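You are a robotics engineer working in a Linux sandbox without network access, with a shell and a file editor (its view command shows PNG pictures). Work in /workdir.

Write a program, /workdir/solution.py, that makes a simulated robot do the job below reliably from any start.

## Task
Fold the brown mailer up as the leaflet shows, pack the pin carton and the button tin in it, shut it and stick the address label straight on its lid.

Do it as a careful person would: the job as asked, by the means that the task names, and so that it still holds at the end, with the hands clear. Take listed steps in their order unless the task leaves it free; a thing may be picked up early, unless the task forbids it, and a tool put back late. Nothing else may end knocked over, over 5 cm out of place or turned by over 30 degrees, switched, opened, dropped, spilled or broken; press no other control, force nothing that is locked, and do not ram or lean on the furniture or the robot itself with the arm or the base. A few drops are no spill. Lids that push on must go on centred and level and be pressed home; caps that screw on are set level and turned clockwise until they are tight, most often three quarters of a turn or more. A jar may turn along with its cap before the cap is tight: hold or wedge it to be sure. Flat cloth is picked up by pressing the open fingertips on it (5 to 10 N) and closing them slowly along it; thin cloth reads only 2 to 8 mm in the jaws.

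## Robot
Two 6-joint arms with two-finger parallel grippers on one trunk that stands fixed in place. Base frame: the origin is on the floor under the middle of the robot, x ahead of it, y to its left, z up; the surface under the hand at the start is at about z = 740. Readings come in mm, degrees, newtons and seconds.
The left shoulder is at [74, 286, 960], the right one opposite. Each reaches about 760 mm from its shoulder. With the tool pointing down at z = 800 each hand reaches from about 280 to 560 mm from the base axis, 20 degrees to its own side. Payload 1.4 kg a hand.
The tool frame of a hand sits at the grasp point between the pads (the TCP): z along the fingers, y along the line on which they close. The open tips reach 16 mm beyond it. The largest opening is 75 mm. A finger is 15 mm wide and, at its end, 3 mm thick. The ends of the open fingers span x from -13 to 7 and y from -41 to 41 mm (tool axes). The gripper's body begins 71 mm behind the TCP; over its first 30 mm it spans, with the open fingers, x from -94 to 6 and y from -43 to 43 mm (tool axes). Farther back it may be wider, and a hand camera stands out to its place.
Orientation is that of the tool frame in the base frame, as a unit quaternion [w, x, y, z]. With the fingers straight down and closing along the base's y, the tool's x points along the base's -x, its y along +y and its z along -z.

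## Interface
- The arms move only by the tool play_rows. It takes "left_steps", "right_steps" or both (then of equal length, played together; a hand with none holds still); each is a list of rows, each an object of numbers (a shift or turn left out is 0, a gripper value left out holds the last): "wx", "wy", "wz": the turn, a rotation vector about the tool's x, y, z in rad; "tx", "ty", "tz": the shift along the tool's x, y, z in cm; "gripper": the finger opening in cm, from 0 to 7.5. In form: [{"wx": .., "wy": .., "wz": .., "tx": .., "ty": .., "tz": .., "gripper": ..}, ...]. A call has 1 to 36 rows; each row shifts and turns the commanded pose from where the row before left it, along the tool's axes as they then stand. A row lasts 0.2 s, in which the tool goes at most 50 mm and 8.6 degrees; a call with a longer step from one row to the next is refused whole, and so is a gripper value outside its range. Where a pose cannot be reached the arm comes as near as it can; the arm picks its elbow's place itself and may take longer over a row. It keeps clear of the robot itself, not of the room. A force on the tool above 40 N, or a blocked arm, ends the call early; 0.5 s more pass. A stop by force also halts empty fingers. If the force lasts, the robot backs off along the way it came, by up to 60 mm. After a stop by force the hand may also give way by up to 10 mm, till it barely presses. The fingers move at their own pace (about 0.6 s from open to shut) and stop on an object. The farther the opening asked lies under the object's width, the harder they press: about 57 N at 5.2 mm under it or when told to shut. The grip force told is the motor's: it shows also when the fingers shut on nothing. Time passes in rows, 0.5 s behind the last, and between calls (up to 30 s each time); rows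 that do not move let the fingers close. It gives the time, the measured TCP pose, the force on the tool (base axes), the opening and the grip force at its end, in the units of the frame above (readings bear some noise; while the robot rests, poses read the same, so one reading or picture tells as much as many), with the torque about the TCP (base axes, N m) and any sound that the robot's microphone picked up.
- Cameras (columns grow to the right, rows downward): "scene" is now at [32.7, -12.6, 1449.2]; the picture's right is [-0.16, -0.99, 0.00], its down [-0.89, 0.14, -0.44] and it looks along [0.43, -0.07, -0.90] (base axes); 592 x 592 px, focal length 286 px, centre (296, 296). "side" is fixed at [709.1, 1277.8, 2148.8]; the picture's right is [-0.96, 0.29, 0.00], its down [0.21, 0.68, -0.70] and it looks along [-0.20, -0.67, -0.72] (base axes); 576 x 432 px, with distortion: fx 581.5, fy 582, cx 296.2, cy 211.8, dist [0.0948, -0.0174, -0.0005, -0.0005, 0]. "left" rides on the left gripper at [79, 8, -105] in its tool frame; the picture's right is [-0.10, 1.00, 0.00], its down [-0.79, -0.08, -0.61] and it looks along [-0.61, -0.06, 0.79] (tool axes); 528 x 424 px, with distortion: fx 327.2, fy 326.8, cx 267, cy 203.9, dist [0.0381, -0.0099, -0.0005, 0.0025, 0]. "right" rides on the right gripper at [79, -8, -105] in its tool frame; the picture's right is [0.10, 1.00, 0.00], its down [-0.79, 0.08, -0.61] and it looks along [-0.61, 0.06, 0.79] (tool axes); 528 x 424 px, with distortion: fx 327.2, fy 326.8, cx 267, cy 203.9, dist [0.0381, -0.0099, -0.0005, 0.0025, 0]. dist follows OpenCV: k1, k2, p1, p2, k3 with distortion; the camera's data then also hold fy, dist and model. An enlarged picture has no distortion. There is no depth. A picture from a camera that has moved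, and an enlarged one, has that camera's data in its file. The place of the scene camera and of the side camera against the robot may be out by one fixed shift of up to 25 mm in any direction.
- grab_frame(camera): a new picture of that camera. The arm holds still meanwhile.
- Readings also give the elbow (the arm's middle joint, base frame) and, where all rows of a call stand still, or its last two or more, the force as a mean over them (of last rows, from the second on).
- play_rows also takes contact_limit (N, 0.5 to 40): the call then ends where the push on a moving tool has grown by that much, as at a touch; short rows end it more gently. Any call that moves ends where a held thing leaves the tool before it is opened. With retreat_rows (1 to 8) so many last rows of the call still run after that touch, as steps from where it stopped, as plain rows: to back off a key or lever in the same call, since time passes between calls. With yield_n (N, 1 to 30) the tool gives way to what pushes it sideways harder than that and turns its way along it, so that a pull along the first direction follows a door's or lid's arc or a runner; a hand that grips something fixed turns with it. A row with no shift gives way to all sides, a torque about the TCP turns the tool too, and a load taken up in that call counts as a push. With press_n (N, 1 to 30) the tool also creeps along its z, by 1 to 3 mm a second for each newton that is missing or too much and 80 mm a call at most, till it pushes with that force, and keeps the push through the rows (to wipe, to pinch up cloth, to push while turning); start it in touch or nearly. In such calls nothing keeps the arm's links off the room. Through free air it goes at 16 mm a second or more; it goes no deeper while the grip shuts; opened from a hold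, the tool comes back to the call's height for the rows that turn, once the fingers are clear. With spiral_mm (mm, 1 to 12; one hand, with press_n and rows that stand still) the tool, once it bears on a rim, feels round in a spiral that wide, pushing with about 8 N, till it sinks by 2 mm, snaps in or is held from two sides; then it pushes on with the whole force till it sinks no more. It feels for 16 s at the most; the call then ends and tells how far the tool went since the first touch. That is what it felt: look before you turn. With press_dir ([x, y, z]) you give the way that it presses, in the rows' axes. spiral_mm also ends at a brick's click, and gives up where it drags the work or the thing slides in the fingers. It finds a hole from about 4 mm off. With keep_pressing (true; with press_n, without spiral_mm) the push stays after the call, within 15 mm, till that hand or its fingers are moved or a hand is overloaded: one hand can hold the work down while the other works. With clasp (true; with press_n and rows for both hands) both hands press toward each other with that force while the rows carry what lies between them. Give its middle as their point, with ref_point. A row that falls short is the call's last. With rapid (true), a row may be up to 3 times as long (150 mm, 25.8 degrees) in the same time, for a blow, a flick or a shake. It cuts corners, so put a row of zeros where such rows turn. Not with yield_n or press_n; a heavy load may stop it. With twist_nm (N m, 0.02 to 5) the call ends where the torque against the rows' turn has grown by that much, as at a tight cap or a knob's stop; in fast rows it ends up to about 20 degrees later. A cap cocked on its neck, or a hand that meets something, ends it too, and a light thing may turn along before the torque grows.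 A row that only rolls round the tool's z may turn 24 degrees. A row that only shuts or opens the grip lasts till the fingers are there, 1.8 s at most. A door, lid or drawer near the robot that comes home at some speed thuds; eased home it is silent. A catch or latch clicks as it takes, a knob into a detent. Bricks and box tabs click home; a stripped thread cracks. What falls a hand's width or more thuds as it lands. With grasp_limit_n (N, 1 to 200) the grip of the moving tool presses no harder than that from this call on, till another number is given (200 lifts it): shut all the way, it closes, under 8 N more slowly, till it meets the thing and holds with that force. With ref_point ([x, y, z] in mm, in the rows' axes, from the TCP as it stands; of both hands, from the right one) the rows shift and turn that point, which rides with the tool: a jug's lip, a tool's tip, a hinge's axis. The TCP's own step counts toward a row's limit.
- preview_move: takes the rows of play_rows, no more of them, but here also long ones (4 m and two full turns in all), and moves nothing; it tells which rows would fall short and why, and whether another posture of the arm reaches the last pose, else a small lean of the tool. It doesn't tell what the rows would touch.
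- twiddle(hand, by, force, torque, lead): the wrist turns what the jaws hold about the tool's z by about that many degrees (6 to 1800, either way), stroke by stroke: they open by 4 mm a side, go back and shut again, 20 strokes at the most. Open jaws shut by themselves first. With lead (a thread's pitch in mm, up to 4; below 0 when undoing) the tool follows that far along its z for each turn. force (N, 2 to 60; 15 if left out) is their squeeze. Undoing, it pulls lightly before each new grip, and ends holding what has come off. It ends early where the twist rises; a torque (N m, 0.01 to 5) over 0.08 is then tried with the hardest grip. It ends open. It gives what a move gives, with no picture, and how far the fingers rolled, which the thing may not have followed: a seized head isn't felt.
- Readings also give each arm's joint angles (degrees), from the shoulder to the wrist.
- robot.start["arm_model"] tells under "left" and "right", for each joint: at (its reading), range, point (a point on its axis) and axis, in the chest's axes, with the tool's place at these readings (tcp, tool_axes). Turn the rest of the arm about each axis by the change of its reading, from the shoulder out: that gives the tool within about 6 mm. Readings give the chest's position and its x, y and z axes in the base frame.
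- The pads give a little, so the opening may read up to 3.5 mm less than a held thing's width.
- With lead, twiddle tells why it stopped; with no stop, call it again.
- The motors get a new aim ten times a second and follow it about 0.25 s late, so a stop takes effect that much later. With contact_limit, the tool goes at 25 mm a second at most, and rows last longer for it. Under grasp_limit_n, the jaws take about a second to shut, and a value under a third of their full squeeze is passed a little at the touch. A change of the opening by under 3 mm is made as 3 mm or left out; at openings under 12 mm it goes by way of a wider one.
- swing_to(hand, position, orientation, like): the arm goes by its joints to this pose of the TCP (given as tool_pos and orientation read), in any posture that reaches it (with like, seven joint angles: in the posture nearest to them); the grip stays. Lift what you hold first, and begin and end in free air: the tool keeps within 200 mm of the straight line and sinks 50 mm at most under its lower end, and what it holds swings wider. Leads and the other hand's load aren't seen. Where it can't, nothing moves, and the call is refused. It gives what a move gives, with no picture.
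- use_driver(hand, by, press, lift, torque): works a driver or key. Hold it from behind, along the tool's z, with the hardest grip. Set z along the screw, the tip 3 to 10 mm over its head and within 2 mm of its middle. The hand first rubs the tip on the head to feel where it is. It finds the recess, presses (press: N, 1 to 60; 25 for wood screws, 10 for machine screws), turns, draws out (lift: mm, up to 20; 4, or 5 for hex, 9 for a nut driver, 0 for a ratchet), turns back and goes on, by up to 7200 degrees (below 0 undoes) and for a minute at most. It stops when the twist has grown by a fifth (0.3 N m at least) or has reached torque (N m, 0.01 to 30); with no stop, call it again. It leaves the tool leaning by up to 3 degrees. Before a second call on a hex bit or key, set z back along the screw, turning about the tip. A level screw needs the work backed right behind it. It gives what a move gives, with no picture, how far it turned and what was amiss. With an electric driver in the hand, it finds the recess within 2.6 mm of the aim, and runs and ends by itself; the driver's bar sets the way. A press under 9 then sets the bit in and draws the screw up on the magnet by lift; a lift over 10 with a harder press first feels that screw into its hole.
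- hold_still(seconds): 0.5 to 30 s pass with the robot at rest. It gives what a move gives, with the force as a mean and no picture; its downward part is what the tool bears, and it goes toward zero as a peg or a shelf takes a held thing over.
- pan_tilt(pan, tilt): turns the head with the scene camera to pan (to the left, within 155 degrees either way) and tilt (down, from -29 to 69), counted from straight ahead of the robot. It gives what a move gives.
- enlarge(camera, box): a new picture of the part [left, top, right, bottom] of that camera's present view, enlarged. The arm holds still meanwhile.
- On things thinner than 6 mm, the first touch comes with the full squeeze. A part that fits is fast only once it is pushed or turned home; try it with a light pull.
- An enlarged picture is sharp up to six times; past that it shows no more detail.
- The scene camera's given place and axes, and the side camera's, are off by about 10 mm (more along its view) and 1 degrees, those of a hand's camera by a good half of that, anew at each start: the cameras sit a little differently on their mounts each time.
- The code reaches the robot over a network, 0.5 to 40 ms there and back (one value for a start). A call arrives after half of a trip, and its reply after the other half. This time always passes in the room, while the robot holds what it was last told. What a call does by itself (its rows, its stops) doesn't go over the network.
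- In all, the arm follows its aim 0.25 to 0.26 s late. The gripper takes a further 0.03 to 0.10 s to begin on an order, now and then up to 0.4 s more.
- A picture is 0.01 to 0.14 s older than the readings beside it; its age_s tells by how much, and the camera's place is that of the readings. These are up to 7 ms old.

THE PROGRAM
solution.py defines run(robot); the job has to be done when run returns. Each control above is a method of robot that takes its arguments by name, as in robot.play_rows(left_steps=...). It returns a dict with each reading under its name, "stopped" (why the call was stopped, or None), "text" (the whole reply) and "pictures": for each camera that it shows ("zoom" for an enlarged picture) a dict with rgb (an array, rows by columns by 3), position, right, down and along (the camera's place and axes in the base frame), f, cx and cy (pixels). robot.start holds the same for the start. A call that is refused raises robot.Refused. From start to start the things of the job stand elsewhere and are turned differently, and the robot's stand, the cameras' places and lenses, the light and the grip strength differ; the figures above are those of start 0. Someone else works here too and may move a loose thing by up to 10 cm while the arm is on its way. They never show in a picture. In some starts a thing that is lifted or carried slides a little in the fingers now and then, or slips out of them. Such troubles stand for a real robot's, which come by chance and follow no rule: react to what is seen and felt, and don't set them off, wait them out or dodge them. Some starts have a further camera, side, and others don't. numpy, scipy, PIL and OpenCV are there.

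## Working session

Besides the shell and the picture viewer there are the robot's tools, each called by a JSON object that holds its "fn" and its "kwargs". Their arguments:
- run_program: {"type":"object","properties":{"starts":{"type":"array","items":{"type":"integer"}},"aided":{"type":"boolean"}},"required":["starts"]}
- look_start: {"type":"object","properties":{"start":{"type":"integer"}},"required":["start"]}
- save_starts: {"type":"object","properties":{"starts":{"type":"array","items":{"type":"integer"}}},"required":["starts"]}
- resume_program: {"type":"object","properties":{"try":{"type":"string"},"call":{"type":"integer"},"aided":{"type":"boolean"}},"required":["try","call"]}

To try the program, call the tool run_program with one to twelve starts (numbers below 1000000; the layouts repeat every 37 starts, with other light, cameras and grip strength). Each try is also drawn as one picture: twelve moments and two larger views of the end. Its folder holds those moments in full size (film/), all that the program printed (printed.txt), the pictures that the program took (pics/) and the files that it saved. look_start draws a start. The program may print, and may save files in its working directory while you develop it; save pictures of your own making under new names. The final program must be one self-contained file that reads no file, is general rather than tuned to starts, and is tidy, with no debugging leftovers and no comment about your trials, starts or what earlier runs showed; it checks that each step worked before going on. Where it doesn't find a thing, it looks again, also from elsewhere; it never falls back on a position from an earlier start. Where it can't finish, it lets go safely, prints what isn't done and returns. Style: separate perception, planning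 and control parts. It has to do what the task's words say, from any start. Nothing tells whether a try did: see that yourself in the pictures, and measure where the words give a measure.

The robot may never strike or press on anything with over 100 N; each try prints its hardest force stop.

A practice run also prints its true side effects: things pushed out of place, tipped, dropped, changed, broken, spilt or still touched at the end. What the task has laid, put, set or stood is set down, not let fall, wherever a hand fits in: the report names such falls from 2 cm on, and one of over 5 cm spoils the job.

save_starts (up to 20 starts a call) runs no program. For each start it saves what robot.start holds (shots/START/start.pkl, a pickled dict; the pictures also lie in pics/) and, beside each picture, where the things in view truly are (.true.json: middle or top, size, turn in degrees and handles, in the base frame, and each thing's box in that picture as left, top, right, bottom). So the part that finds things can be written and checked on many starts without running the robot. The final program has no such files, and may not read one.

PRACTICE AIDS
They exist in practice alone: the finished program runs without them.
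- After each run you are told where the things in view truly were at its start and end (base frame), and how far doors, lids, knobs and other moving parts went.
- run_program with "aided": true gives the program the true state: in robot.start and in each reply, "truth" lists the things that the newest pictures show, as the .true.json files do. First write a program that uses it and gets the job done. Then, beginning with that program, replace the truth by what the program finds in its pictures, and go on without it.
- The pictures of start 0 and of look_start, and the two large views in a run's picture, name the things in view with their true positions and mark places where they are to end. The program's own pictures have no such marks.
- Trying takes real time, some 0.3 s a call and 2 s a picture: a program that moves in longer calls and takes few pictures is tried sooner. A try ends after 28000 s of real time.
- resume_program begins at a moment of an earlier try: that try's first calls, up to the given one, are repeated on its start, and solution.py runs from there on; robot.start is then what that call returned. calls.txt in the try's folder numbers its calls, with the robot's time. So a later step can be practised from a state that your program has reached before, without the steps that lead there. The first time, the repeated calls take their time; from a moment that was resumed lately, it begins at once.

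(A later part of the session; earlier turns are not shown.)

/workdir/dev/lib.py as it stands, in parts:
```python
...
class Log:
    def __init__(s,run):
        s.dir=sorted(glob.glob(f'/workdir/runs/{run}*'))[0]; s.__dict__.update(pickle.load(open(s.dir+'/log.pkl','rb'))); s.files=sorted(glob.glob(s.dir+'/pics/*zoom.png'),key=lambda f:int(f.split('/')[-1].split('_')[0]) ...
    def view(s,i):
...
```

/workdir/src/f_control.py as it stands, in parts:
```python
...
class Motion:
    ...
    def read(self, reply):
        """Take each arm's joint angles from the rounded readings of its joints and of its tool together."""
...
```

View /workdir/runs/154_start195/film.png

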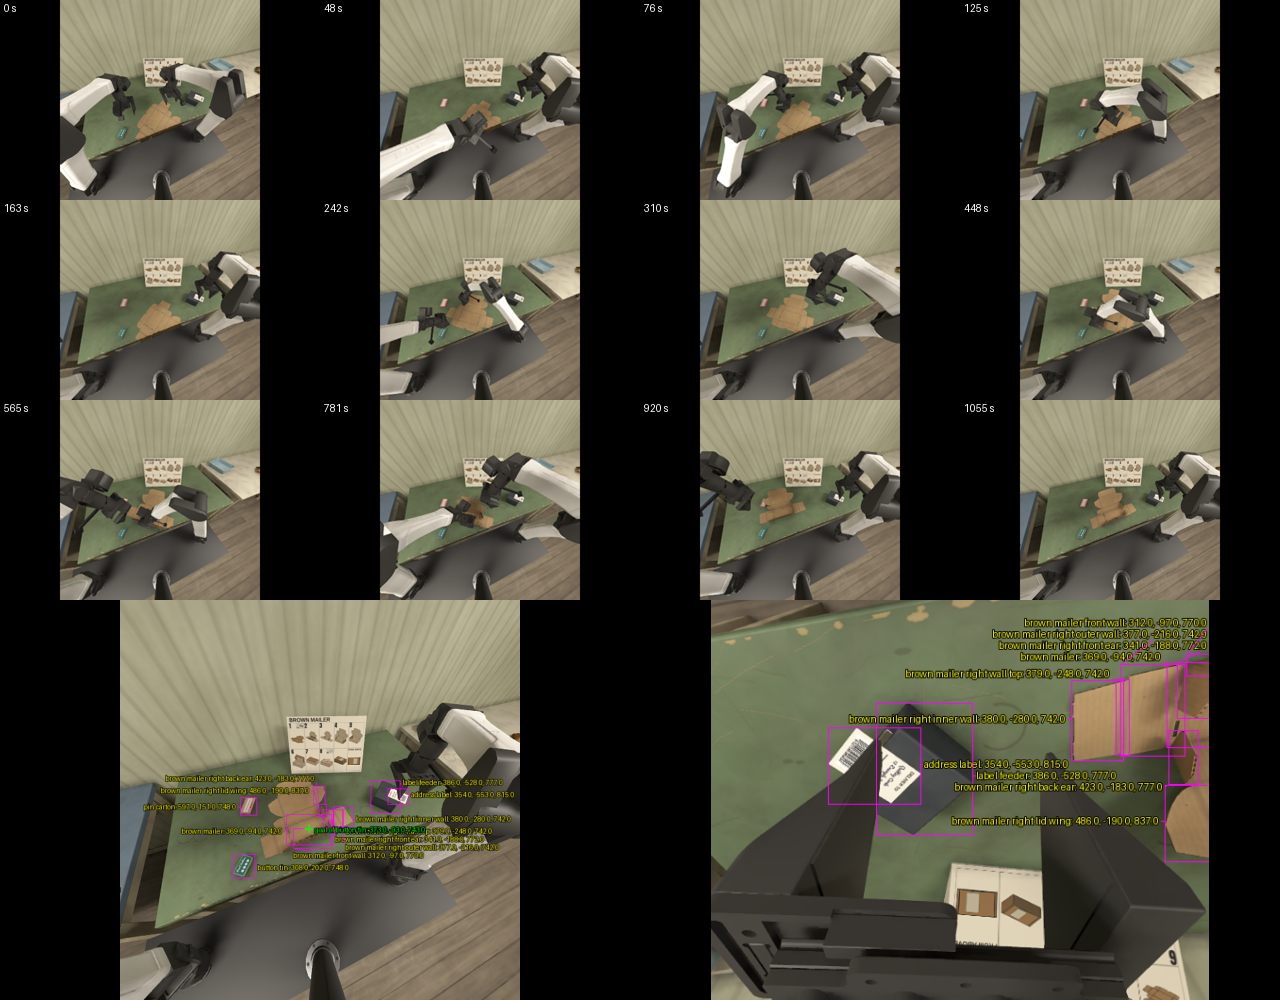

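View /workdir/runs/154_start190/film.png

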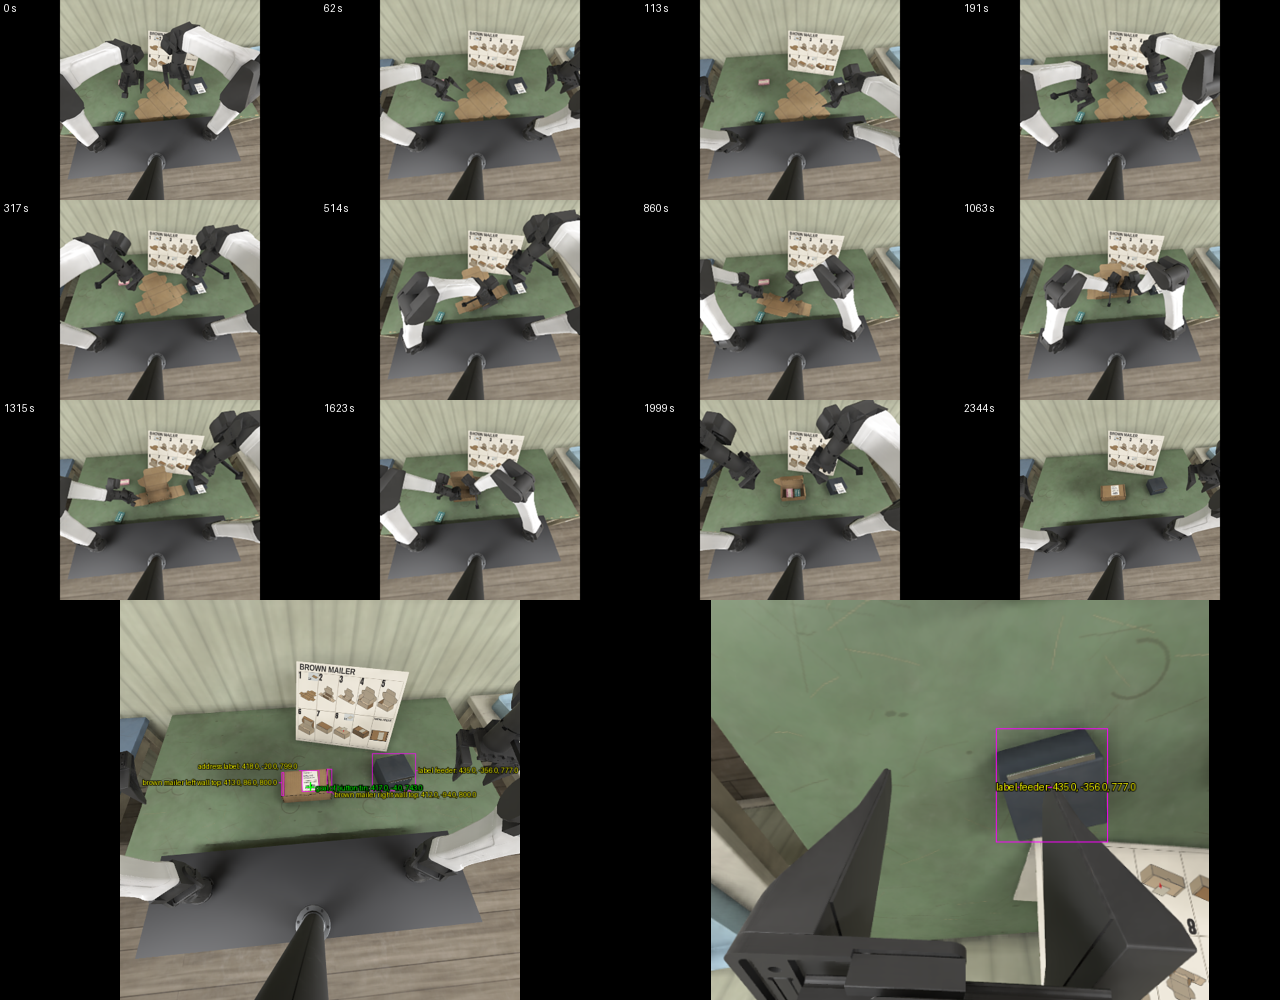

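```bash
cd /workdir && cat > dev/looks.py <<'EOF'
import sys, glob, cv2, numpy as np
def looks(run):
    d=f'runs/{run}/pics/'
    ns=sorted(int(f.split('/')[-1].split('_')[0]) for f in glob.glob(d+'*zoom.png'))
    en=[(int(l.split()[0]),float(l.split()[1])) for l in open(f'runs/{run}/calls.txt') if 'enlarge' in l and l.split()[0].isdigit()]
    G=[]
    for (c,t),n in zip(en,ns):
        if G and G[-1][-1][0]==c-1: G[-1].append((c,t,d+f'{n:03d}_zoom.png'))
        else: G.append([(c,t,d+f'{n:03d}_zoom.png')])
    return G
def tile(e,S=250):
    im=cv2.imread(e[2]); h,w=im.shape[:2]; s=(S-1)/max(h,w)
    im=cv2.resize(im,None,fx=s,fy=s,interpolation=cv2.INTER_AREA); t=np.zeros((S,S,3),np.uint8); t[:im.shape[0],:im.shape[1]]=im
    cv2.putText(t,f'{e[0]} {e[1]:.0f}s',(3,14),0,.5,(0,255,255),1); return t
EOF
python3 - <<'EOF'
exec(open('dev/looks.py').read())
G=[g for g in looks('154_start195') if len(g)>=4 and 640<g[0][1]<1010][-7:]
rows=[np.hstack([tile(g[k],220) for g in G]) for k in (0,3)]
H=[g for g in looks('154_start190') if len(g)>=3 and 1800<g[0][1]][:7]
rows.append(np.hstack([tile(g[0],220) for g in H]))
cv2.imwrite('/tmp/m.png',np.vstack(rows))
EOF
sed -n '/^def wall_pushes/,/^def side_lifts/p' src/e_strokes.py; sed -n '/^def wall_holds/,/^def lid_holds/p' src/e_strokes.py; sed -n '/^def back_settings/,/^def /p' src/e_strokes.py
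```

```text
def wall_pushes(mailer, name, top):
    """Ways to push a lifted wall over with the shut fingertips.

    The back wall is at first pushed by a wing, whose crease would break if it bore more than that first light push.
    To stay upright a wall has to be pressed well past the angle at which its ears meet the side walls.
    """
    now, kept = mailer[name], min(max(sprung_back(top), mailer[name] + 6), 88)
    rising = np.r_[np.arange(now, min(top, 136), 14), [angle for angle in (137, 144) if angle < top], top]
    angles = np.r_[rising, np.arange(min(top - 12, 137), kept, -14), kept]
    shapes, C, last = [mailer.but(**{name: angle}) for angle in angles], mailer.crease(name), len(rising) - 1
    normals = np.array([C[:3, :3] @ over_flap(angle + 90, 1) for angle in angles])
    forces = np.outer(np.interp(angles, [134, 144, 152], [0, 11, 21]), -EZ)
    over, strokes = np.interp(angles, [92, 134], [0, 1]), []
    ends = (-40, 40) if name == "back" else (-68, -24, 24, 68)
    for end, heading, lean, twist in product(ends, range(0, 360, 15), (45, 58, 72), range(0, 360, 30)):
        way = np.array([(105, 124), (78, 108), (76, 98), (40, 47)]) * [np.sign(end), 1] if name == "back" else [(end, 47)] * 4
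        xs, outs = (np.interp(angles, [34, 62, 92, 134], column) for column in np.transpose(way))
        spots = [apply(C, over_flap(*row)) for row in zip(angles, outs, xs)]
        R = attitude(heading, lean + over * (14 - lean)) @ turn(EZ, twist)
        if normals[0] @ R[0, :, 2] < -0.52:
            continue
        depths, tips = np.transpose([sunk(tool_at(spot, each), shape, hanging_on(name))
                                     for spot, each, shape in zip(spots, R, shapes)])

        def at(i, off=0, back=0, **options):
            spot = spots[i] - (depths[i] + off) * normals[i] - back * R[i, :, 2]
            force = forces[i] + (angles[i] > now and not off) * normals[i] * 90 / norm(spots[i][1:] - C[1:3, 3])
            return Step(tool_at(spot, R[i]), 0, 10, force=force, shape=shapes[i], **options)
        if max(depths) < 17 and (name == "front" or (depths - tips)[(angles > 60) & (angles < 130)].max() < 2):
            work = [at(0, 8, 55), at(0, 8, exact=True)] + [at(i) for i in range(last)] + [at(last, wait=7)]
            leave = [at(i) for i in range(last + 1, len(angles) - 1)] + [at(-1, 8), at(-1, 14, 55)]
            strokes.append(Stroke(work, leave, apply(C, [end, 0, 0]), hanging_on(name), -max(depths)))
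    return with_holds(mailer, roomy(strokes, mailer, 6), 200 if name == "back" else 150)


def sunk(pose, mailer, names):
    """How far the shut fingers at a pose, and how far just their tips, have to be drawn back to lie outside some panels."""
    balls, radii, panels = Arm.hand_balls(pose[None], 0)[0, Arm.FINGERS], Arm.RADII[Arm.FINGERS], among(names)
    sides, faces = mailer.planes[:-1, panels], mailer.planes[-1, panels]
    under = (sides[..., :3] @ balls.T + sides[..., 3:]).max(0) < radii
    depths = np.max(faces[:, :3] @ balls.T + faces[:, 3:] + radii + CARD / 2, 0, where=under, initial=0)
    return depths.max(), depths[Arm.TIPS].max()


def wall_holds(mailer, held):
    """Ways to hold the mailer in a shape by a finished side wall, or else by its front wall."""
    kept = mailer.but(front=max(mailer["front"], 86))
    return side_grips(mailer, held) + pinches(mailer, "front", mailer.towards(held, 2), [kept], press=5)


def back_settings(mailer):
    """Ways to stand the back wall so that its ears lie low and its wings still let the inner walls pass."""
    upright = mailer.but(back=88 - mailer["lid"] / 2)
    return with_holds(mailer, pinches(mailer, "back", [upright], [upright], 2), 200)


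def side_lifts(mailer, letter):
def wall_holds(mailer, held):
    """Ways to hold the mailer in a shape by a finished side wall, or else by its front wall."""
    kept = mailer.but(front=max(mailer["front"], 86))
    return side_grips(mailer, held) + pinches(mailer, "front", mailer.towards(held, 2), [kept], press=5)


def back_settings(mailer):
    """Ways to stand the back wall so that its ears lie low and its wings still let the inner walls pass."""
    upright = mailer.but(back=88 - mailer["lid"] / 2)
    return with_holds(mailer, pinches(mailer, "back", [upright], [upright], 2), 200)


def side_lifts(mailer, letter):
    """Ways to draw an outer wall up by its inner wall, which the other hand tips off the table."""
    outer, inner, far = "outer" + letter, "inner" + letter, "outer" + "LR".replace(letter, "")
    held = mailer.but(front=91, heel=8 if letter == "L" else -8, **{far: max(mailer[far], 8)})
    straight = held.but(**{"top" + letter: min(held["top" + letter], 4), inner: 4})
    up, kept = (straight.but(**{outer: angle}) for angle in (90, sprung_back(90)))
    strokes = pinches(held, inner, gripped(held, inner).towards(up, 8), up.towards(kept, 3), 3)
    return strokes, wall_holds(mailer, held)


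def pushes(mailer, name, top, spot, wait, arch=0, firm=0):
    """Ways to push a flap over with the shut fingertips at a spot (along its crease, out).

    Midway they rise by arch, and push by firm (N) harder than the crease's spring asks.
    """
    folded, kept = mailer.but(**{name: top}), mailer.but(**{name: sprung_back(top) - top / 14})
    shapes, last = [mailer] + mailer.towards(folded, 8) + folded.towards(kept, 3), 8
    creases, angles = np.array([shape.crease(name) for shape in shapes]), np.array([shape[name] for shape in shapes])
    normals = np.array([C[:3, :3] @ over_flap(angle + 90, 1) for C, angle in zip(creases, angles)])
    rests = [max(angles[0], sprung_back(angle)) for angle in np.maximum.accumulate(angles)]
    forces = normals * CREASE_SPRING * crease_length(name) * np.maximum(angles - rests, 0)[:, None] / spot[1]
    forces[:last] += normals[:last] * firm * np.interp(angles[:last], [0, 50, top], [0.6, 1, 0])[:, None]
    points = np.array([apply(C, over_flap(angle, spot[1], spot[0])) for C, angle in zip(creases, angles)])
    points[:last, 2] += arch * np.interp(angles[:last], [0, 30, 60, 130], [0, 0.7, 1, 0])
    shares, strokes = (angles - angles[0]) / (top - angles[0]), []
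    for heading, lean, swing, twist in product(range(0, 360, 18), (25, 40, 55), (0, 30, 55), range(0, 360, 40)):
        R = turn(creases[0, :3, 0], swing * shares) @ attitude(heading, lean) @ turn(EZ, twist)
        facing = np.einsum("nij,ni->nj", R, normals)

        def at(i, off=0, rise=0, **options):
            force, off = forces[i] * (not off), off + CARD / 2 + np.abs(facing[i]) @ [6.5, 3, 0]
            pose = tool_at(points[i] - off * normals[i] + rise * (EZ - R[i, :, 2]) / 2, R[i])
            return Step(pose, 0, force=force, shape=shapes[i], **options)
        if facing[0, 2] > -0.4 and facing[last, 2] > 0:
            work = [at(0, 20, 70), at(0, 20, exact=True)] + [at(i) for i in range(last)] + [at(last, wait=wait)]
            leave = [at(i) for i in range(last + 1, len(shapes) - 1)] + [at(-1, 7), at(-1, 9, 70)]
            strokes.append(Stroke(work, leave, (), hanging_on(name), top / 2 - swing / 10))
    return roomy(strokes, mailer, 6)


def ear_pushes(mailer, name):
    """Ways to turn an ear in, wholly or by half. Pushed high up, it would bend its wall in and jam on the card below."""
    def low(step):
        balls, radii = Arm.hand_balls(step.pose[None], 0)[0, Arm.FINGERS], Arm.RADII[Arm.FINGERS]
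        return (step.shape.distances(balls)[among([name])][0] > radii)[balls[:, 2] > 34].all()
    spot = (-12 * np.sign(mailer.crease(name)[2, 0]), 37)
    strokes = [stroke for top in (145, 90) if top > mailer[name] + 60 for stroke in pushes(mailer, name, top, spot, top / 24, 7)]
    return with_holds(mailer, [stroke for stroke in strokes
                               if all(low(step) for step in stroke.work if 5 < step.shape[name] < 50)])


def roll_overs(mailer, letter):
    """Ways to roll a raised side over the ears and to press it home, while the other hand keeps the front upright.

    The leading fingertip rides on the inner wall; the trailing one comes to lie outside the outer wall.
    A front wall that leant inward would bar the side's top with its corner.
    """
    upright = mailer.but(front=87.5)
    holds, mailer = wall_holds(mailer, upright), upright
    side, (outer, top, inner) = 1 if letter == "R" else -1, side_panels(letter)[:3]
    now, curl = mailer[outer], mailer[top] + mailer[inner]

    def riding(upright, curled, roll, off=CARD / 2, out=190):
        more = max(0, curled - curl)
        bend = min(90, mailer[top] + 0.7 * more)
        shape = mailer.but(**{outer: upright, top: bend, inner: curl + more - bend})
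        x, _, z = apply(shape.folded(inner), [side * out, 0, -off]) * [side, 1, 1]
        opening = (4 - (x - 93.3) * sind(upright) + z * cosd(upright)) / sind(upright + roll)
        return x, z, roll, np.clip(opening, 45, 70), shape

    def scooping(upright, radius, roll, off):
        _, x, z = over_flap(upright, radius) + over_flap(upright - 90, off) + over_flap(180 - roll, 75)
        return 93.3 + x, z, roll, 75, mailer.but(**{outer: upright})

    def astride(x, z, opening, angle):
        return x, z, 0, opening, mailer.but(**{outer: 90, top: 90, inner: angle})

    if curl < 78:
        way = [riding(now, 0, 40, 40, 225), riding(now, 0, 40, 18), riding(now + 8, curl + 22, 40),
               riding(75, curl + 22, 40), riding(90, curl + 28, 38), riding(90, max(80, curl + 28), 33)]
    else:
        roll = np.clip(90 - now, 30, 55)
        way = [scooping(now, 115, roll, 8), scooping(now, 36, roll, 7), scooping(72, 46, 38, 1), scooping(90, 44, 38, 2)]
    way += [riding(90, max(130, curl + 10), 20, out=196), astride(62, 26, 35, 52), astride(63, 8, 33, 66)]
    if mailer.side_is_home(letter):  # it may stand with its tabs beside their slots
        way = [astride(68, z, 40, 90) for z in (100, 70, 10)]
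    home, strokes = mailer.but(**{outer: 90, top: 90, inner: 90}), []
    for pitch in (26, 34, 42):
        def at(x, z, roll, opening, shape=home, press=0, **options):
            R = attitude(90, pitch, side * roll)
            tip = lowest_corner(pitch, side * opening / 2)
            return Step(tool_at(np.array([side * x, -4, z]), R, tip), opening, force=-press * EZ, foot=tip, shape=shape,
                        **options)
        work = [at(*way[0]), at(*way[1], exact=True)] + [at(*row, pace=8) for row in way[2:-1]]
        work += [at(*way[-1], pace=8, wait=1), at(86.9, 12, 0, 6, pace=5, wait=0.2), at(81.9, 12, 0, 16, wait=0.2)]
        for z, snug in ((16, 8), (36, 8), (16, 7.5)):  # sliding down the double wall draws the tabs into their slots
            x = 89.9 - snug / 2
            work += [at(81.9, z, 0, 16), at(x, z, 0, snug, wait=0.2), at(x, z - 2, 0, snug, press=27, pace=8),
                     at(x, z - 10, 0, snug), at(81.9, z - 5, 0, 16, wait=0.2)]
        leave = [at(58, 16, 0, 60), at(52, 85, 0, 75)]
        strokes.append(Stroke(work, leave, [side * 85, 0, 0], side_panels(letter)))
    return roomy(strokes, mailer), holds


def astride_lid(shape, panel, side, pitch, spot, opening, back=0, **options):
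    """A step in which the fingers lie astride a panel of the lid; spot is between their tips, against a wing's crease."""
    R = turn(EX, -90) @ attitude(90 + 90 * side, pitch)
    point = (np.array(spot) + 82.3 * EX) * [side, 1, 1] - back * R[:, 2]
    return Step(shape.folded(panel) @ tool_at(point, R, TIP - 5 * EX), opening, shape=shape, **options)


def wing_folds(mailer, letter):
    """Ways to lay a wing flat on the lid: one fingertip leads it round, the other stays behind the lid, and they shut.

    A crease that is still stiff is first broken in by turning the wing between the fingers.
    """
    name, side = "wing" + letter, 1 if letter == "R" else -1
    soft, broken, over, flat, kept = (mailer.but(**{name: angle}) for angle in (max(mailer[name], 16), 44, 120, 171, 103))
    strokes = []
    for pitch, y in ((34, 178), (42, 172), (50, 165), (58, 158), (64, 144), (70, 146)):
        def pinching(shape, opening, back=0, **options):
            return astride_lid(shape, name, side, pitch, (26, 168, 0), opening, back, **options)

        def at(shape, off=0, back=0, **options):
            angle, early = shape[name], np.interp(shape[name], [60, 130], [1, 0])
            _, x, z = over_flap(angle, 24 + 11 * early) + over_flap(angle - 90, off + CARD / 2) - max(0, 4 * cosd(angle)) * EZ
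            behind = max(np.interp(angle, [100, 125], [13, CARD / 2]) + off / 3, 14 - z)
            spot = x, y + (167 - y) * early, (z - behind) / 2
            return astride_lid(shape, "lid", side, pitch, spot, z + behind, back, **options)
        work = [at(soft, 18, 60), at(soft, 18, exact=True), at(soft, pace=5)]
        if mailer[name] < soft[name]:
            work[:0] = [pinching(mailer, 30, 70), pinching(mailer, 30, exact=True), pinching(mailer, 0, wait=0.4),
                        pinching(broken, 0, wait=1), pinching(soft, 0), pinching(soft, 24, wait=0.4), pinching(soft, 24, 60)]
        work += [at(shape, pace=5, force=shape.folded(name)[:3, 2] * np.interp(shape[name], [50, 120, 140], [3, 1.8, 0]))
                 for shape in soft.towards(over, 6) + over.towards(flat, 2)]
        work.append(at(flat, wait=6)._replace(opening=0))
        leave = [at(shape, pace=8) for shape in flat.towards(kept, 4)] + [at(kept, 8), at(kept, 12, 60)]
        strokes.append(Stroke(work, leave, (), [name, "lid", "tuck"] if mailer["tuck"] < 15 else [name, "lid"]))
    return roomy(strokes, mailer)


def lid_grips(mailer):
    """Ways to hold the upright lid, and by it the mailer, at a side whose wing is not yet folded."""
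    strokes = []
    for (name, side), pitch, y in product((("wingL", -1), ("wingR", 1)), (50, 58, 66), (150, 165)):
        def at(opening, back=0, **options):
            ahead = 49 * sind(max(0, mailer[name])) if opening else 0
            return astride_lid(mailer, "lid", side, pitch, (-20, y, ahead / 2), opening + ahead, back, **options)
        if mailer[name] < 45:
            work, leave = [at(36, 95), at(36, exact=True), at(0, wait=0.4)], [at(30, wait=0.4), at(30, 95)]
            strokes.append(Stroke(work, leave, (), [name, "lid"]))
    return roomy(strokes, mailer)


def tuck_folds(mailer, top):
    """Ways to push the tuck flap over while the other hand keeps the lid upright, or at least the mailer in place."""
    firm = 5.5 if mailer["tuck"] < 15 else 2.5
    strokes = [stroke for x in (-45, 45) for stroke in pushes(mailer, "tuck", top, (x, 37), 7, firm=firm)]
    return strokes, lid_grips(mailer) or wall_holds(mailer, mailer)


def tuck_ins(mailer):
    """Ways to lower the lid astride its front crease; the leading fingertip guides the tuck flap behind the front wall.

    The trailing fingertip first loads the lid's spring, so that the lid does not give way when the flap is bent.
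    """
    lid, tuck, strokes = mailer["lid"], mailer["tuck"], []
    for heading, pitch, slant in product((0, 180), (10, 25, 40, 50), (8, 18)):
        def step(shape, spot, finger, opening, roll=0, pace=5, **options):
            tip = lowest_corner(pitch, -finger * cosd(heading) * opening / 2)
            R = turn(EX, roll) @ attitude(heading, pitch)
            return Step(tool_at(spot + 10 * cosd(heading) * EX, R, tip), opening, pace, foot=tip, shape=shape, **options)

        def lowering(lid, tuck=tuck, out=199, off=0, up=0, roll=0, push=0, **options):
            shape = mailer.but(lid=lid, tuck=tuck)
            spot = apply(shape.folded("lid"), [0, out, -CARD / 2 - off]) + up * EZ
            return step(shape, spot, -1, 75, roll, 7, force=push * shape.folded("lid")[:3, 2], **options)

        def guiding(lid, tuck, radius, push=0, **options):
            shape, roll = mailer.but(lid=lid, tuck=tuck), np.interp(tuck, [36, 60, 100], [-12, 0, slant])
            spot = apply(shape.folded("tuck"), [0, 216.6 + radius, -CARD / 2])
            force = shape.folded("tuck")[:3, 2] * max(0, tuck - mailer["tuck"]) / 20 + shape.folded("lid")[:3, 2] * push
            opening = min(75, (radius * sind(tuck) + CARD) / cosd(lid - roll))
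            return step(shape, spot, 1, opening, roll, 4, force=force, **options)._replace(foot=TIP)
        work = [lowering(lid, off=8, up=60), lowering(lid, off=8, exact=True)]
        work += [lowering(angle, roll=roll, push=1.3) for angle, roll in zip(np.linspace(lid, 52, 4), (0, 0, -5, -10))]
        work += [guiding(52, angle, 38) for angle in (36, 55, 72, 88, 104)]
        work += [guiding(53, 112, 36, wait=0.6), guiding(62, 113, 31, 1), guiding(71, 110, 23, 2),
                 guiding(78, 103, 17, 2.5, wait=0.6)]
        work += [lowering(80, 96, 186, push=2, wait=0.4), lowering(91, 88, 194, push=3),
                 lowering(91, 88, 194, push=8, wait=4)]
        leave = [lowering(91, 88, 194), lowering(91, 88, 194, up=70)]
        strokes.append(Stroke(work, leave, [0, -30, 0], ["lid", "tuck"], slant / 2))
    return roomy(strokes, mailer), rim_presses(mailer)


def lid_raisings(mailer):
    """Ways to bend a half shut lid back by the edge of its flap, so that it has the spring again that tucking in needs."""
    strokes = []
    for heading, pitch in product((0, 180), (10, 25, 40, 55)):
        def at(lid, off=0, up=0, **options):
            shape = mailer.but(lid=lid)
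            spot = apply(shape.folded("tuck"), [0, 268.7, 0]) + [0, -6 - off, up - 16]
            return Step(tool_at(spot, attitude(heading, pitch)), 0, 8, shape=shape, **options)
        work = [at(mailer["lid"], 14, 50), at(mailer["lid"], 14)]
        work += [at(lid, force=1.5 * EY) for lid in np.linspace(mailer["lid"], -22, 7)]
        leave = [work[-1]._replace(wait=5), at(-8), at(2, 8), at(2, 14, 50)]
        strokes.append(Stroke(work, leave, (), ["tuck"]))
    return roomy(strokes, mailer), rim_presses(mailer)


def lid_presses(mailer):
    """Ways to press the lid home."""
    shut, strokes = mailer.but(lid=91, tuck=89), []
    for heading, pitch in product(range(0, 360, 30), (10, 25)):
        def at(shape, up=0, **options):
            spot = apply(shape.folded("lid"), [0, 200, -CARD / 2]) + up * EZ
            return Step(tool_at(spot, attitude(heading, pitch), lowest_corner(pitch)), 0, 6, shape=shape, **options)
        work = [at(mailer, 60), at(mailer, 10)] + [at(shape) for shape in mailer.towards(shut, 3)]
        strokes.append(Stroke(work + [at(shut, force=-14 * EZ, wait=8)], [at(shut), at(shut, 70)], [0, -34, 0], ["lid"]))
    return roomy(strokes, mailer)


ITEM_PITCHES = (27, 31, 35)  # slants at which the hand fits between the mailer's front and its lid


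def item_grip(pitch, heading=0):
    """Tool frame, against an item's middle, in which the fingers lie against its long sides."""
    return tool_at(np.array([-5 * cosd(heading), 0, -4.5]), attitude(heading, pitch), lowest_corner(pitch))


def item_load(name, grip):
    """The lower corners of a held item, against the tool."""
    return apply(inverse(grip), rectangle(*ITEMS[name]) - ITEM_HEIGHT / 2 * EZ)


def item_picks(mailer, item, pitch, squeeze):
    """Ways to pick an item up by its long sides."""
    strokes, T = [], inverse(mailer.base) @ item.T
    for heading in (0, 180):
        def at(up, opening, **options):
            return Step(frame(up * EZ) @ T @ item_grip(pitch, heading), opening, squeeze=squeeze, **options)
        work = [at(60, 75), at(24, 75, exact=True), at(0, 75, pace=6, wait=0.2), at(0, 0, wait=1.6)]
        strokes.append(Stroke(work, [at(22, 0, pace=6)]))
    return strokes


def item_drops(mailer, name, grip, squeeze, x, floor=0):
    """Ways to set a held item down lengthwise in the mailer, on a floor of that height."""
    strokes, width = [], ITEMS[name][1]
    for yaw in (90, -90):
        def at(up, opening=0, aside=0, **options):
            spot = [x - aside * np.sign(x), 2.5 - max(0, up - 70) / 2, CARD / 2 + ITEM_HEIGHT / 2 + floor + up]
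            return Step(frame(spot, turn(EZ, yaw)) @ grip, opening or width, squeeze=squeeze, **options)
        work = [at(95), at(66, exact=True), at(10, pace=8), at(-1, pace=3)]
        leave = [at(0, width + 7, 1, wait=0.6), at(24, width + 7, 1, pace=6), at(95, width + 7, 8)]
        strokes.append(Stroke(work, leave, [x, 0, 0], side_panels("R" if x > 0 else "L")))
    return roomy(strokes, mailer)


def item_slides(mailer, item, shift):
    """Ways to slide an item over the table under two fingertips."""
    strokes, T = [], inverse(mailer.base)
    for heading, pitch in product(range(0, 360, 30), (7, 25, 42)):
        def at(share, up, press=0, pull=0, pace=8):
            tip, force = lowest_corner(pitch), press * (pull * unit(shift) - EZ)
            pose = tool_at(item.T[:3, 3] + share * shift + (ITEM_HEIGHT / 2 + up) * EZ, attitude(heading, pitch), tip)
            return Step(T @ pose, 24, pace, force=T[:3, :3] @ force, foot=tip)
        work = [at(0, 50), at(0, 8)._replace(exact=True), at(0, 0, 4, pace=3), at(0, 0, 4, 0.5), at(1, 0, 4, 0.5), at(1, 0, 4)]
        strokes.append(Stroke(work, [at(1, 0), at(1, 50)]))
    return strokes


LABEL_FREE = 73  # how far the label stands out of the fingers
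# How many degrees the fingers point off the label's length, and which of them is on top.
LABEL_GRIPS = list(product([*range(-50, 51, 10), -45, 45], (1, -1)))


def label_grip(along, up, dip, swing, flip):
    """Tool frame, against the flat label, that holds its near end dipping towards the far end."""
    return tool_at(np.array([18 * sind(swing), along, up]), turn(EX, -dip) @ turn(EZ, swing) @ np.c_[flip * EX, -flip * EZ, EY])


def peeled(length, dip, *grip):
    """Tool frame at which so much of the label is off what it sticks to."""
    return label_grip(LABEL[1] / 2 - LABEL_FREE + length * (1 - cosd(dip)), length * sind(dip), dip, *grip)


def label_picks(mailer, label, grip):
    """Ways to lift the end of the label that stands out of its feeder, to shut on it, and to peel it off."""
    strokes, T = [], inverse(mailer.base) @ label
    for dip in (20, 32, 44, 54, 62):
        def at(length, opening, back=0, **options):
            return Step(T @ peeled(length, dip, *grip) @ frame(-back * EZ), opening, **options)
        work = [at(0, 30, 45), at(0, 30, 18, exact=True), at(0, 30, pace=5, exact=True),
                at(11, 26, pace=3), at(17, 12, pace=2, wait=0.4), at(17, 0, wait=1.2)]
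        strokes.append(Stroke(work, [at(length, 0, pace=4) for length in (80, 110)], merit=-abs(dip - 35) / 2))
    return strokes


def label_seat(mailer):
    """Frame of the label on the lid, as on the leaflet."""
    return mailer.folded("lid") @ frame([20, 165.5, -CARD / 2], turn(EX, 180))


def label_lays(mailer, grip, merit):
    """Ways to roll the label onto the lid from its far end on."""
    strokes, rest = [], 28 if np.prod(grip) < -35 else 14  # fingers whose broad side is down let go higher up
    for dip in (24, 32, 40, 48, 56):
        def at(pose, opening=0, shift=(0, 0, 0), **options):
            return Step(label_seat(mailer) @ frame(shift) @ pose @ frame(-grip[1] * opening / 2 * EY), opening, **options)
        first = label_grip(LABEL[1] / 2 - LABEL_FREE * cosd(dip + 6), LABEL_FREE * sind(dip + 6), dip, *grip)
        work = [at(first, shift=40 * EZ), at(first, shift=7 * EZ, exact=True), at(first, pace=2)]
        work += [at(peeled(length, dip, *grip), pace=4) for length in (60, 40, rest)]
        leave = [at(peeled(rest, dip, *grip), 14, (0, -back, up), pace=pace, wait=wait)
                 for back, up, pace, wait in ((0, 0, 2, 0.8), (24, 0, 2, 0), (50, 30, 8, 0))]
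        strokes.append(Stroke(work, leave, (), ["lid"], merit - dip / 2 - abs(grip[0]) / 2 - rest))
    return strokes


def squaring(mailer, label):
    """The move that brings the far edge of a label that is held over the lid level, and square above its place."""
    seat, end = mailer.base @ label_seat(mailer), LABEL[1] / 2 * EY
    shift = (apply(seat, end) - apply(label, end)) * [1, 1, 0]
    return twist_about(apply(label, end), np.r_[np.cross(label[:3, 0], seat[:3, 0]), shift])


def label_dabs(mailer, spots):
    """Ways to press the label on at some spots, one after the other."""
    strokes = []
    for heading, pitch in product(range(0, 360, 20), (15, 30, 45)):
        def at(spot, up, **options):
            pose = tool_at(apply(label_seat(mailer), [*spot, up]), attitude(heading, pitch), lowest_corner(pitch))
            return Step(pose, 0, 6, **options)
        work = [at(spots[0], 50)]
        for spot in spots:
            work += [at(spot, 8), at(spot, 0), at(spot, 0, force=-7 * EZ, wait=0.2), at(spot, 0), at(spot, 8)]
        strokes.append(Stroke(work[:-2], work[-2:] + [at(spots[-1], 50)], (), ["lid"]))
    return strokes
def back_settings(mailer):
    """Ways to stand the back wall so that its ears lie low and its wings still let the inner walls pass."""
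    upright = mailer.but(back=88 - mailer["lid"] / 2)
    return with_holds(mailer, pinches(mailer, "back", [upright], [upright], 2), 200)


def side_lifts(mailer, letter):
```

View /tmp/m.png

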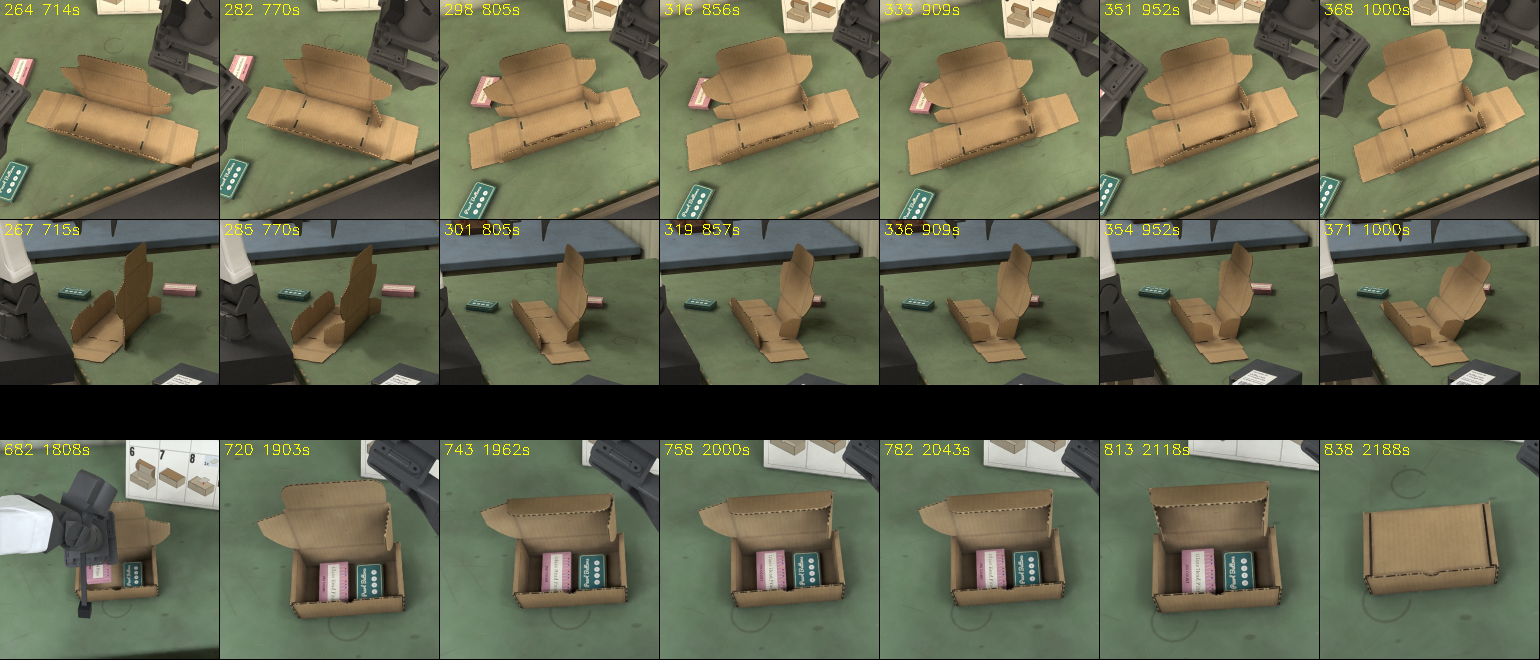

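```bash
cd /workdir && grep -n "def sprung_back" -A4 src/*.py | cut -d- -f3-; grep -n "^CREASE" src/*.py; sed -n '/^def pinches/,/^def [a-oq-z]/p' src/e_strokes.py; sed -n '/^def with_holds/,/^$/p' src/e_strokes.py; cat exp/s1.py; cat dev/tr.sh; sed -n '/^def whole/,/^def /p' dev/h.py | cut -c1-220
```

```text
src/e_strokes.py:15:def sprung_back(degrees):
    """What a crease keeps of a fold at which it was held for some seconds."""
    return max(0, 0.62 * (degrees - 14))


src/b_model.py:8:CREASE_SPRING = 0.0115  # N mm for each degree and each mm of a crease's length
def pinches(mailer, name, course, way_back, wait=0, press=0):
    """Ways to take a flap by its faces and to lead the mailer through the shapes of a course and of the way back."""
    first = gripped(mailer, name)
    under = 57 * sind(first[name] - mailer[name]) + np.interp(first.slope(name), [33, 70], [7, 12]) + 2 * abs(mailer["heel"])
    nearest = ((under + 3) * cosd(first.slope(name)) + 1 - first.crease(name)[2, 3]) / sind(first.slope(name))
    reach = 120 if any(abs(mailer[each]) > 15 for each in hanging_on(name)[1:] if "ear" in each) else 140
    strokes = []
    for x, radius, heading, pitch in (grip for grip in GRIPS[name] if abs(grip[0]) < reach):
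        radius = max(radius, nearest + 7 * sind(pitch))

        def at(shape, opening, back=0, **options):
            angle = shape[name]
            R = turn(EX, angle - 90) @ attitude(heading, pitch)
            spot = over_flap(angle, radius, x) + over_flap(angle + 90, max(0, opening / 2 - under)) - back * R[:, 2]
            return Step(shape.crease(name) @ tool_at(spot, R), opening, shape=shape, **options)
        work = [at(first, under + 16, 70)._replace(shape=mailer), at(first, under + 16, exact=True), at(first, 0, wait=0.2)]
        work += [at(shape, 0, force=-press * EZ if press else None) for shape in course]
        work[-1] = work[-1]._replace(wait=wait)
        if course[-1]["heel"]:
            work[-1] = work[-1]._replace(foot=apply(inverse(work[-1].pose), [93.3 * np.sign(course[-1]["heel"]), -54, 0]))
        leave = [at(shape, 0) for shape in way_back]
        leave += [leave[-1]._replace(opening=26, wait=0.2), leave[-1]._replace(opening=30, pose=leave[-1].pose @ frame(-70 * EZ))]
        strokes.append(Stroke(work, leave, (), hanging_on(name) if abs(x) > 90 else [name]))
    return roomy(strokes, mailer)


def wall_pushes(mailer, name, top):
def with_holds(mailer, strokes, within=150):
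    """The strokes, and the ways in which the other hand can hold the mailer without meeting what they fold."""
    def room(step, shape):
        balls, moved = Arm.hand_balls(step.pose[None], step.opening)[0], gap(shape.frames, mailer.frames)[1] > 0.01
        return np.min(shape.distances(balls)[moved] - Arm.RADII[:len(balls)], initial=500)

QUIET=True
def main(j,spy): whole(j,spy)
#!/bin/bash
awk -v a=$2 -v b=$3 '{n=$1+0; if(n>0)c=n} c>=a && c<=b' /workdir/runs/$1/trace.txt | grep -v '^[0-9]* t=[0-9]* B=[^a-z]*$' | cut -c1-190
def whole(job,spy,first=0,last=99):
    st=dict(list(job.steps().items())[first:last]); J=Job
    class Fake:
        def __getattr__(s,k): globals()['Job']=J; return getattr(job,k)
        def steps(s): globals()['Job']=J; return st
    globals()['Job']=lambda r:Fake(); run0(spy.r)
    if spy.tr: m=spy.mailer(); iB=inverse(tm().base); print('END',sh(m.folds),*[f"{n[-6:]} {(iB@true(n))[:3,3].round()} {bearing((iB@true(n))[:3,0]):.0f}" for n in ('address label',*ITEMS)])
def run(robot):
```

```bash
cd /workdir && cp solution.py old/solution_c22.py && cat > solution.py <<'EOF'
import cv2
def run(robot):
    r=robot.start
    print([ (k,r[k]) for k in r if 'tool_pos' in k or 'orientation' in k or 'force' in k or 'width' in k or 'joint' in k], r['stopped'])
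    for c in ('scene','side','left','right'):
        r=robot.grab_frame(camera=c); cv2.imwrite(f'm_{c}.png',r['pictures'][c]['rgb'][...,::-1])
    import numpy as np
    for c in ('scene','side'):
        p=robot.grab_frame(camera=c)['pictures'][c]; d=np.array([400,-70,840])-p['position']; z=d@p['along']
        u,v=p['cx']+p['f']*(d@p['right'])/z,p['cy']+p['f']*(d@p['down'])/z; h=p['f']*260/z
        cv2.imwrite(f'z_{c}.png',robot.enlarge(camera=c,box=[int(u-h),int(v-h),int(u+h),int(v+h)])['pictures']['zoom']['rgb'][...,::-1])
EOF
```

```text
(no output)
```

{"fn": "resume_program", "kwargs": {"try": "154_start195", "call": 361, "aided": true}}

```text
start 195: the program ran to its end; ended at 974 s after 8 calls; force stops 1, the hardest at 45 N; side effects: pc box is still touched; pc box left back ear is still touched; picture: runs/155_start195/film.png
truly, at the start (base frame, mm): brown mailer middle [327.0, -88.0, 741.0], turned 128.0 degrees; pin carton middle [597.0, 151.0, 748.0], turned -25.0 degrees; brown mailer inside top [324.0, -91.0, 743.0], turned 128.0 degrees; button tin middle [308.0, 202.0, 748.0], turned -36.0 degrees; address label middle [354.0, -553.0, 815.0], turned -52.0 degrees; brown mailer left back ear middle [332.0, -228.0, 741.0], turned to 0.0 degrees (shut 90.0, open 0.0); brown mailer right front ear middle [323.0, 52.0, 741.0], turned to -0.0 degrees (shut 90.0, open 0.0); brown mailer left lid wing middle [260.0, -271.0, 741.0], turned to 0.0 degrees (shut 90.0, open 0.0); brown mailer left outer wall middle [402.0, -185.0, 741.0], turned to -0.0 degrees (shut 90.0, open 0.0); brown mailer left wall top middle [422.0, -211.0, 741.0], turned to 0.0 degrees (shut 90.0, open 0.0); brown mailer back wall middle [262.0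, -139.0, 741.0], turned to -0.0 degrees (shut 90.0, open 0.0); brown mailer right wall top middle [233.0, 34.0, 741.0], turned to 0.0 degrees (shut 90.0, open 0.0); brown mailer right outer wall middle [253.0, 9.0, 741.0], turned to -0.0 degrees (shut 90.0, open 0.0); brown mailer left inner wall middle [441.0, -236.0, 741.0], turned to 0.0 degrees (shut 90.0, open 0.0); brown mailer right inner wall middle [213.0, 60.0, 741.0], turned to 0.0 degrees (shut 90.0, open 0.0); brown mailer lid middle [197.0, -189.0, 741.0], turned to -0.0 degrees (shut 90.0, open 0.0)
truly, at the end (base frame, mm): brown mailer middle [373.0, -95.0, 741.0], turned -92.0 degrees; pin carton middle [597.0, 151.0, 748.0], turned -25.0 degrees; brown mailer inside top [377.0, -96.0, 743.0], turned -92.0 degrees; button tin middle [308.0, 202.0, 748.0], turned -36.0 degrees; address label middle [354.0, -553.0, 815.0], turned -52.0 degrees; brown mailer left back ear middle [452.0, 15.0, 759.0], turned to -4.9 degrees (shut 90.0, open 0.0); brown mailer front wall middle [315.0, -93.0, 770.0], turned to 83.5 degrees (shut 90.0, open 0.0); brown mailer left lid wing middle [511.0, 3.0, 818.0], turned to 1.0 degrees (shut 90.0, open 0.0); brown mailer back wall middle [448.0, -98.0, 762.0], turned to 43.7 degrees (shut 90.0, open 0.0); brown mailer right front ear middle [335.0, -187.0, 772.0], turned to 83.6 degrees (shut 90.0, open 0.0); brown mailer left wall top middle [378.0, 59.0, 742.0], turned to -0.3 degrees (shut 90.0, open 0.0); brown mailer left outer wall middle [377.0, 27.0, 742.0], turned to 0.1 degrees (shut 90.0, open 0.0); brown mailer right back ear middle [427.0, -190.0, 778.0], turned to 83.7 degrees (shut 90.0, open 0.0); brown mailer left inner wall middle [380.0, 91.0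, 742.0], turned to 0.2 degrees (shut 90.0, open 0.0); brown mailer right outer wall middle [368.0, -218.0, 742.0], turned to 0.2 degrees (shut 90.0, open 0.0); brown mailer left front ear middle [319.0, 20.0, 769.0], turned to -1.1 degrees (shut 90.0, open 0.0)
truly, parts that move: brown mailer left back ear turns from 90 (shut) to 0 (open) degrees: 0 at the start, -50.6 to 6.8 on the way, -4.9 at the end; brown mailer right front ear turns from 90 (shut) to 0 (open) degrees: -0 at the start, -9.5 to 142.5 on the way, 83.6 at the end; brown mailer left lid wing turns from 90 (shut) to 0 (open) degrees: 0 at the start, 0 to 4.2 on the way, 1 at the end; brown mailer left outer wall turns from 90 (shut) to 0 (open) degrees: -0 at the start, -0.1 to 2.2 on the way, 0.1 at the end; brown mailer left wall top turns from 90 (shut) to 0 (open) degrees: 0 at the start, -0.3 to 0.4 on the way, -0.3 at the end; brown mailer back wall turns from 90 (shut) to 0 (open) degrees: -0 at the start, -0.8 to 154 on the way, 43.7 at the end; brown mailer right wall top turns from 90 (shut) to 0 (open) degrees: 0 at the start, 0 to 0 on the way, 0 at the end; brown mailer right outer wall turns from 90 (shut) to 0 (open) degrees: -0 at the start, -0 to 0.3 on the way, 0.2 at the end
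[('left_tool_pos', [485.9, 37.8, 777.6]), ('left_orientation', [0.028, 0.222, 0.827, -0.515]), ('left_ft_force', [8.1, 0.9, 1.4]), ('left_gripper_width', 0.0), ('left_finger_force', 0.2), ('left_joint angles', [15.0, 73.0, 0.0, 53.2, 47.8, 28.1, -11.3]), ('right_tool_pos', [374.3, -98.9, 757.6]), ('right_orientation', [0.082, -0.693, 0.704, 0.131]), ('right_ft_force', [-1.3, -1.5, 7.1]), ('right_gripper_width', 0.0), ('right_finger_force', 43.7), ('right_joint angles', [30.7, 37.9, 0.0, 106.9, 29.6, 73.1, -57.6]), ("left joints allow a turn about the tool's z of", [110.0, -130.0])] stopped in row 2 (left hand): the force on the tool passed its limit at 45 N (the readings are from after the stop); the commanded pose is now the measured one
```

```bash
cd /workdir && cp solution.py exp/peek.py; cp old/solution_c22.py solution.py; d=$(ls -dt runs/* | head -1); echo $d; python3 -c "
import cv2,numpy as np
I=[cv2.imread('$d/'+n+'.png') for n in ('z_scene','z_side','m_left')]
cv2.imwrite('/tmp/m.png',np.hstack([cv2.resize(i,None,fx=430/i.shape[0],fy=430/i.shape[0],interpolation=cv2.INTER_AREA)[:429] for i in I]))"
```

```text
runs/155_start195
```

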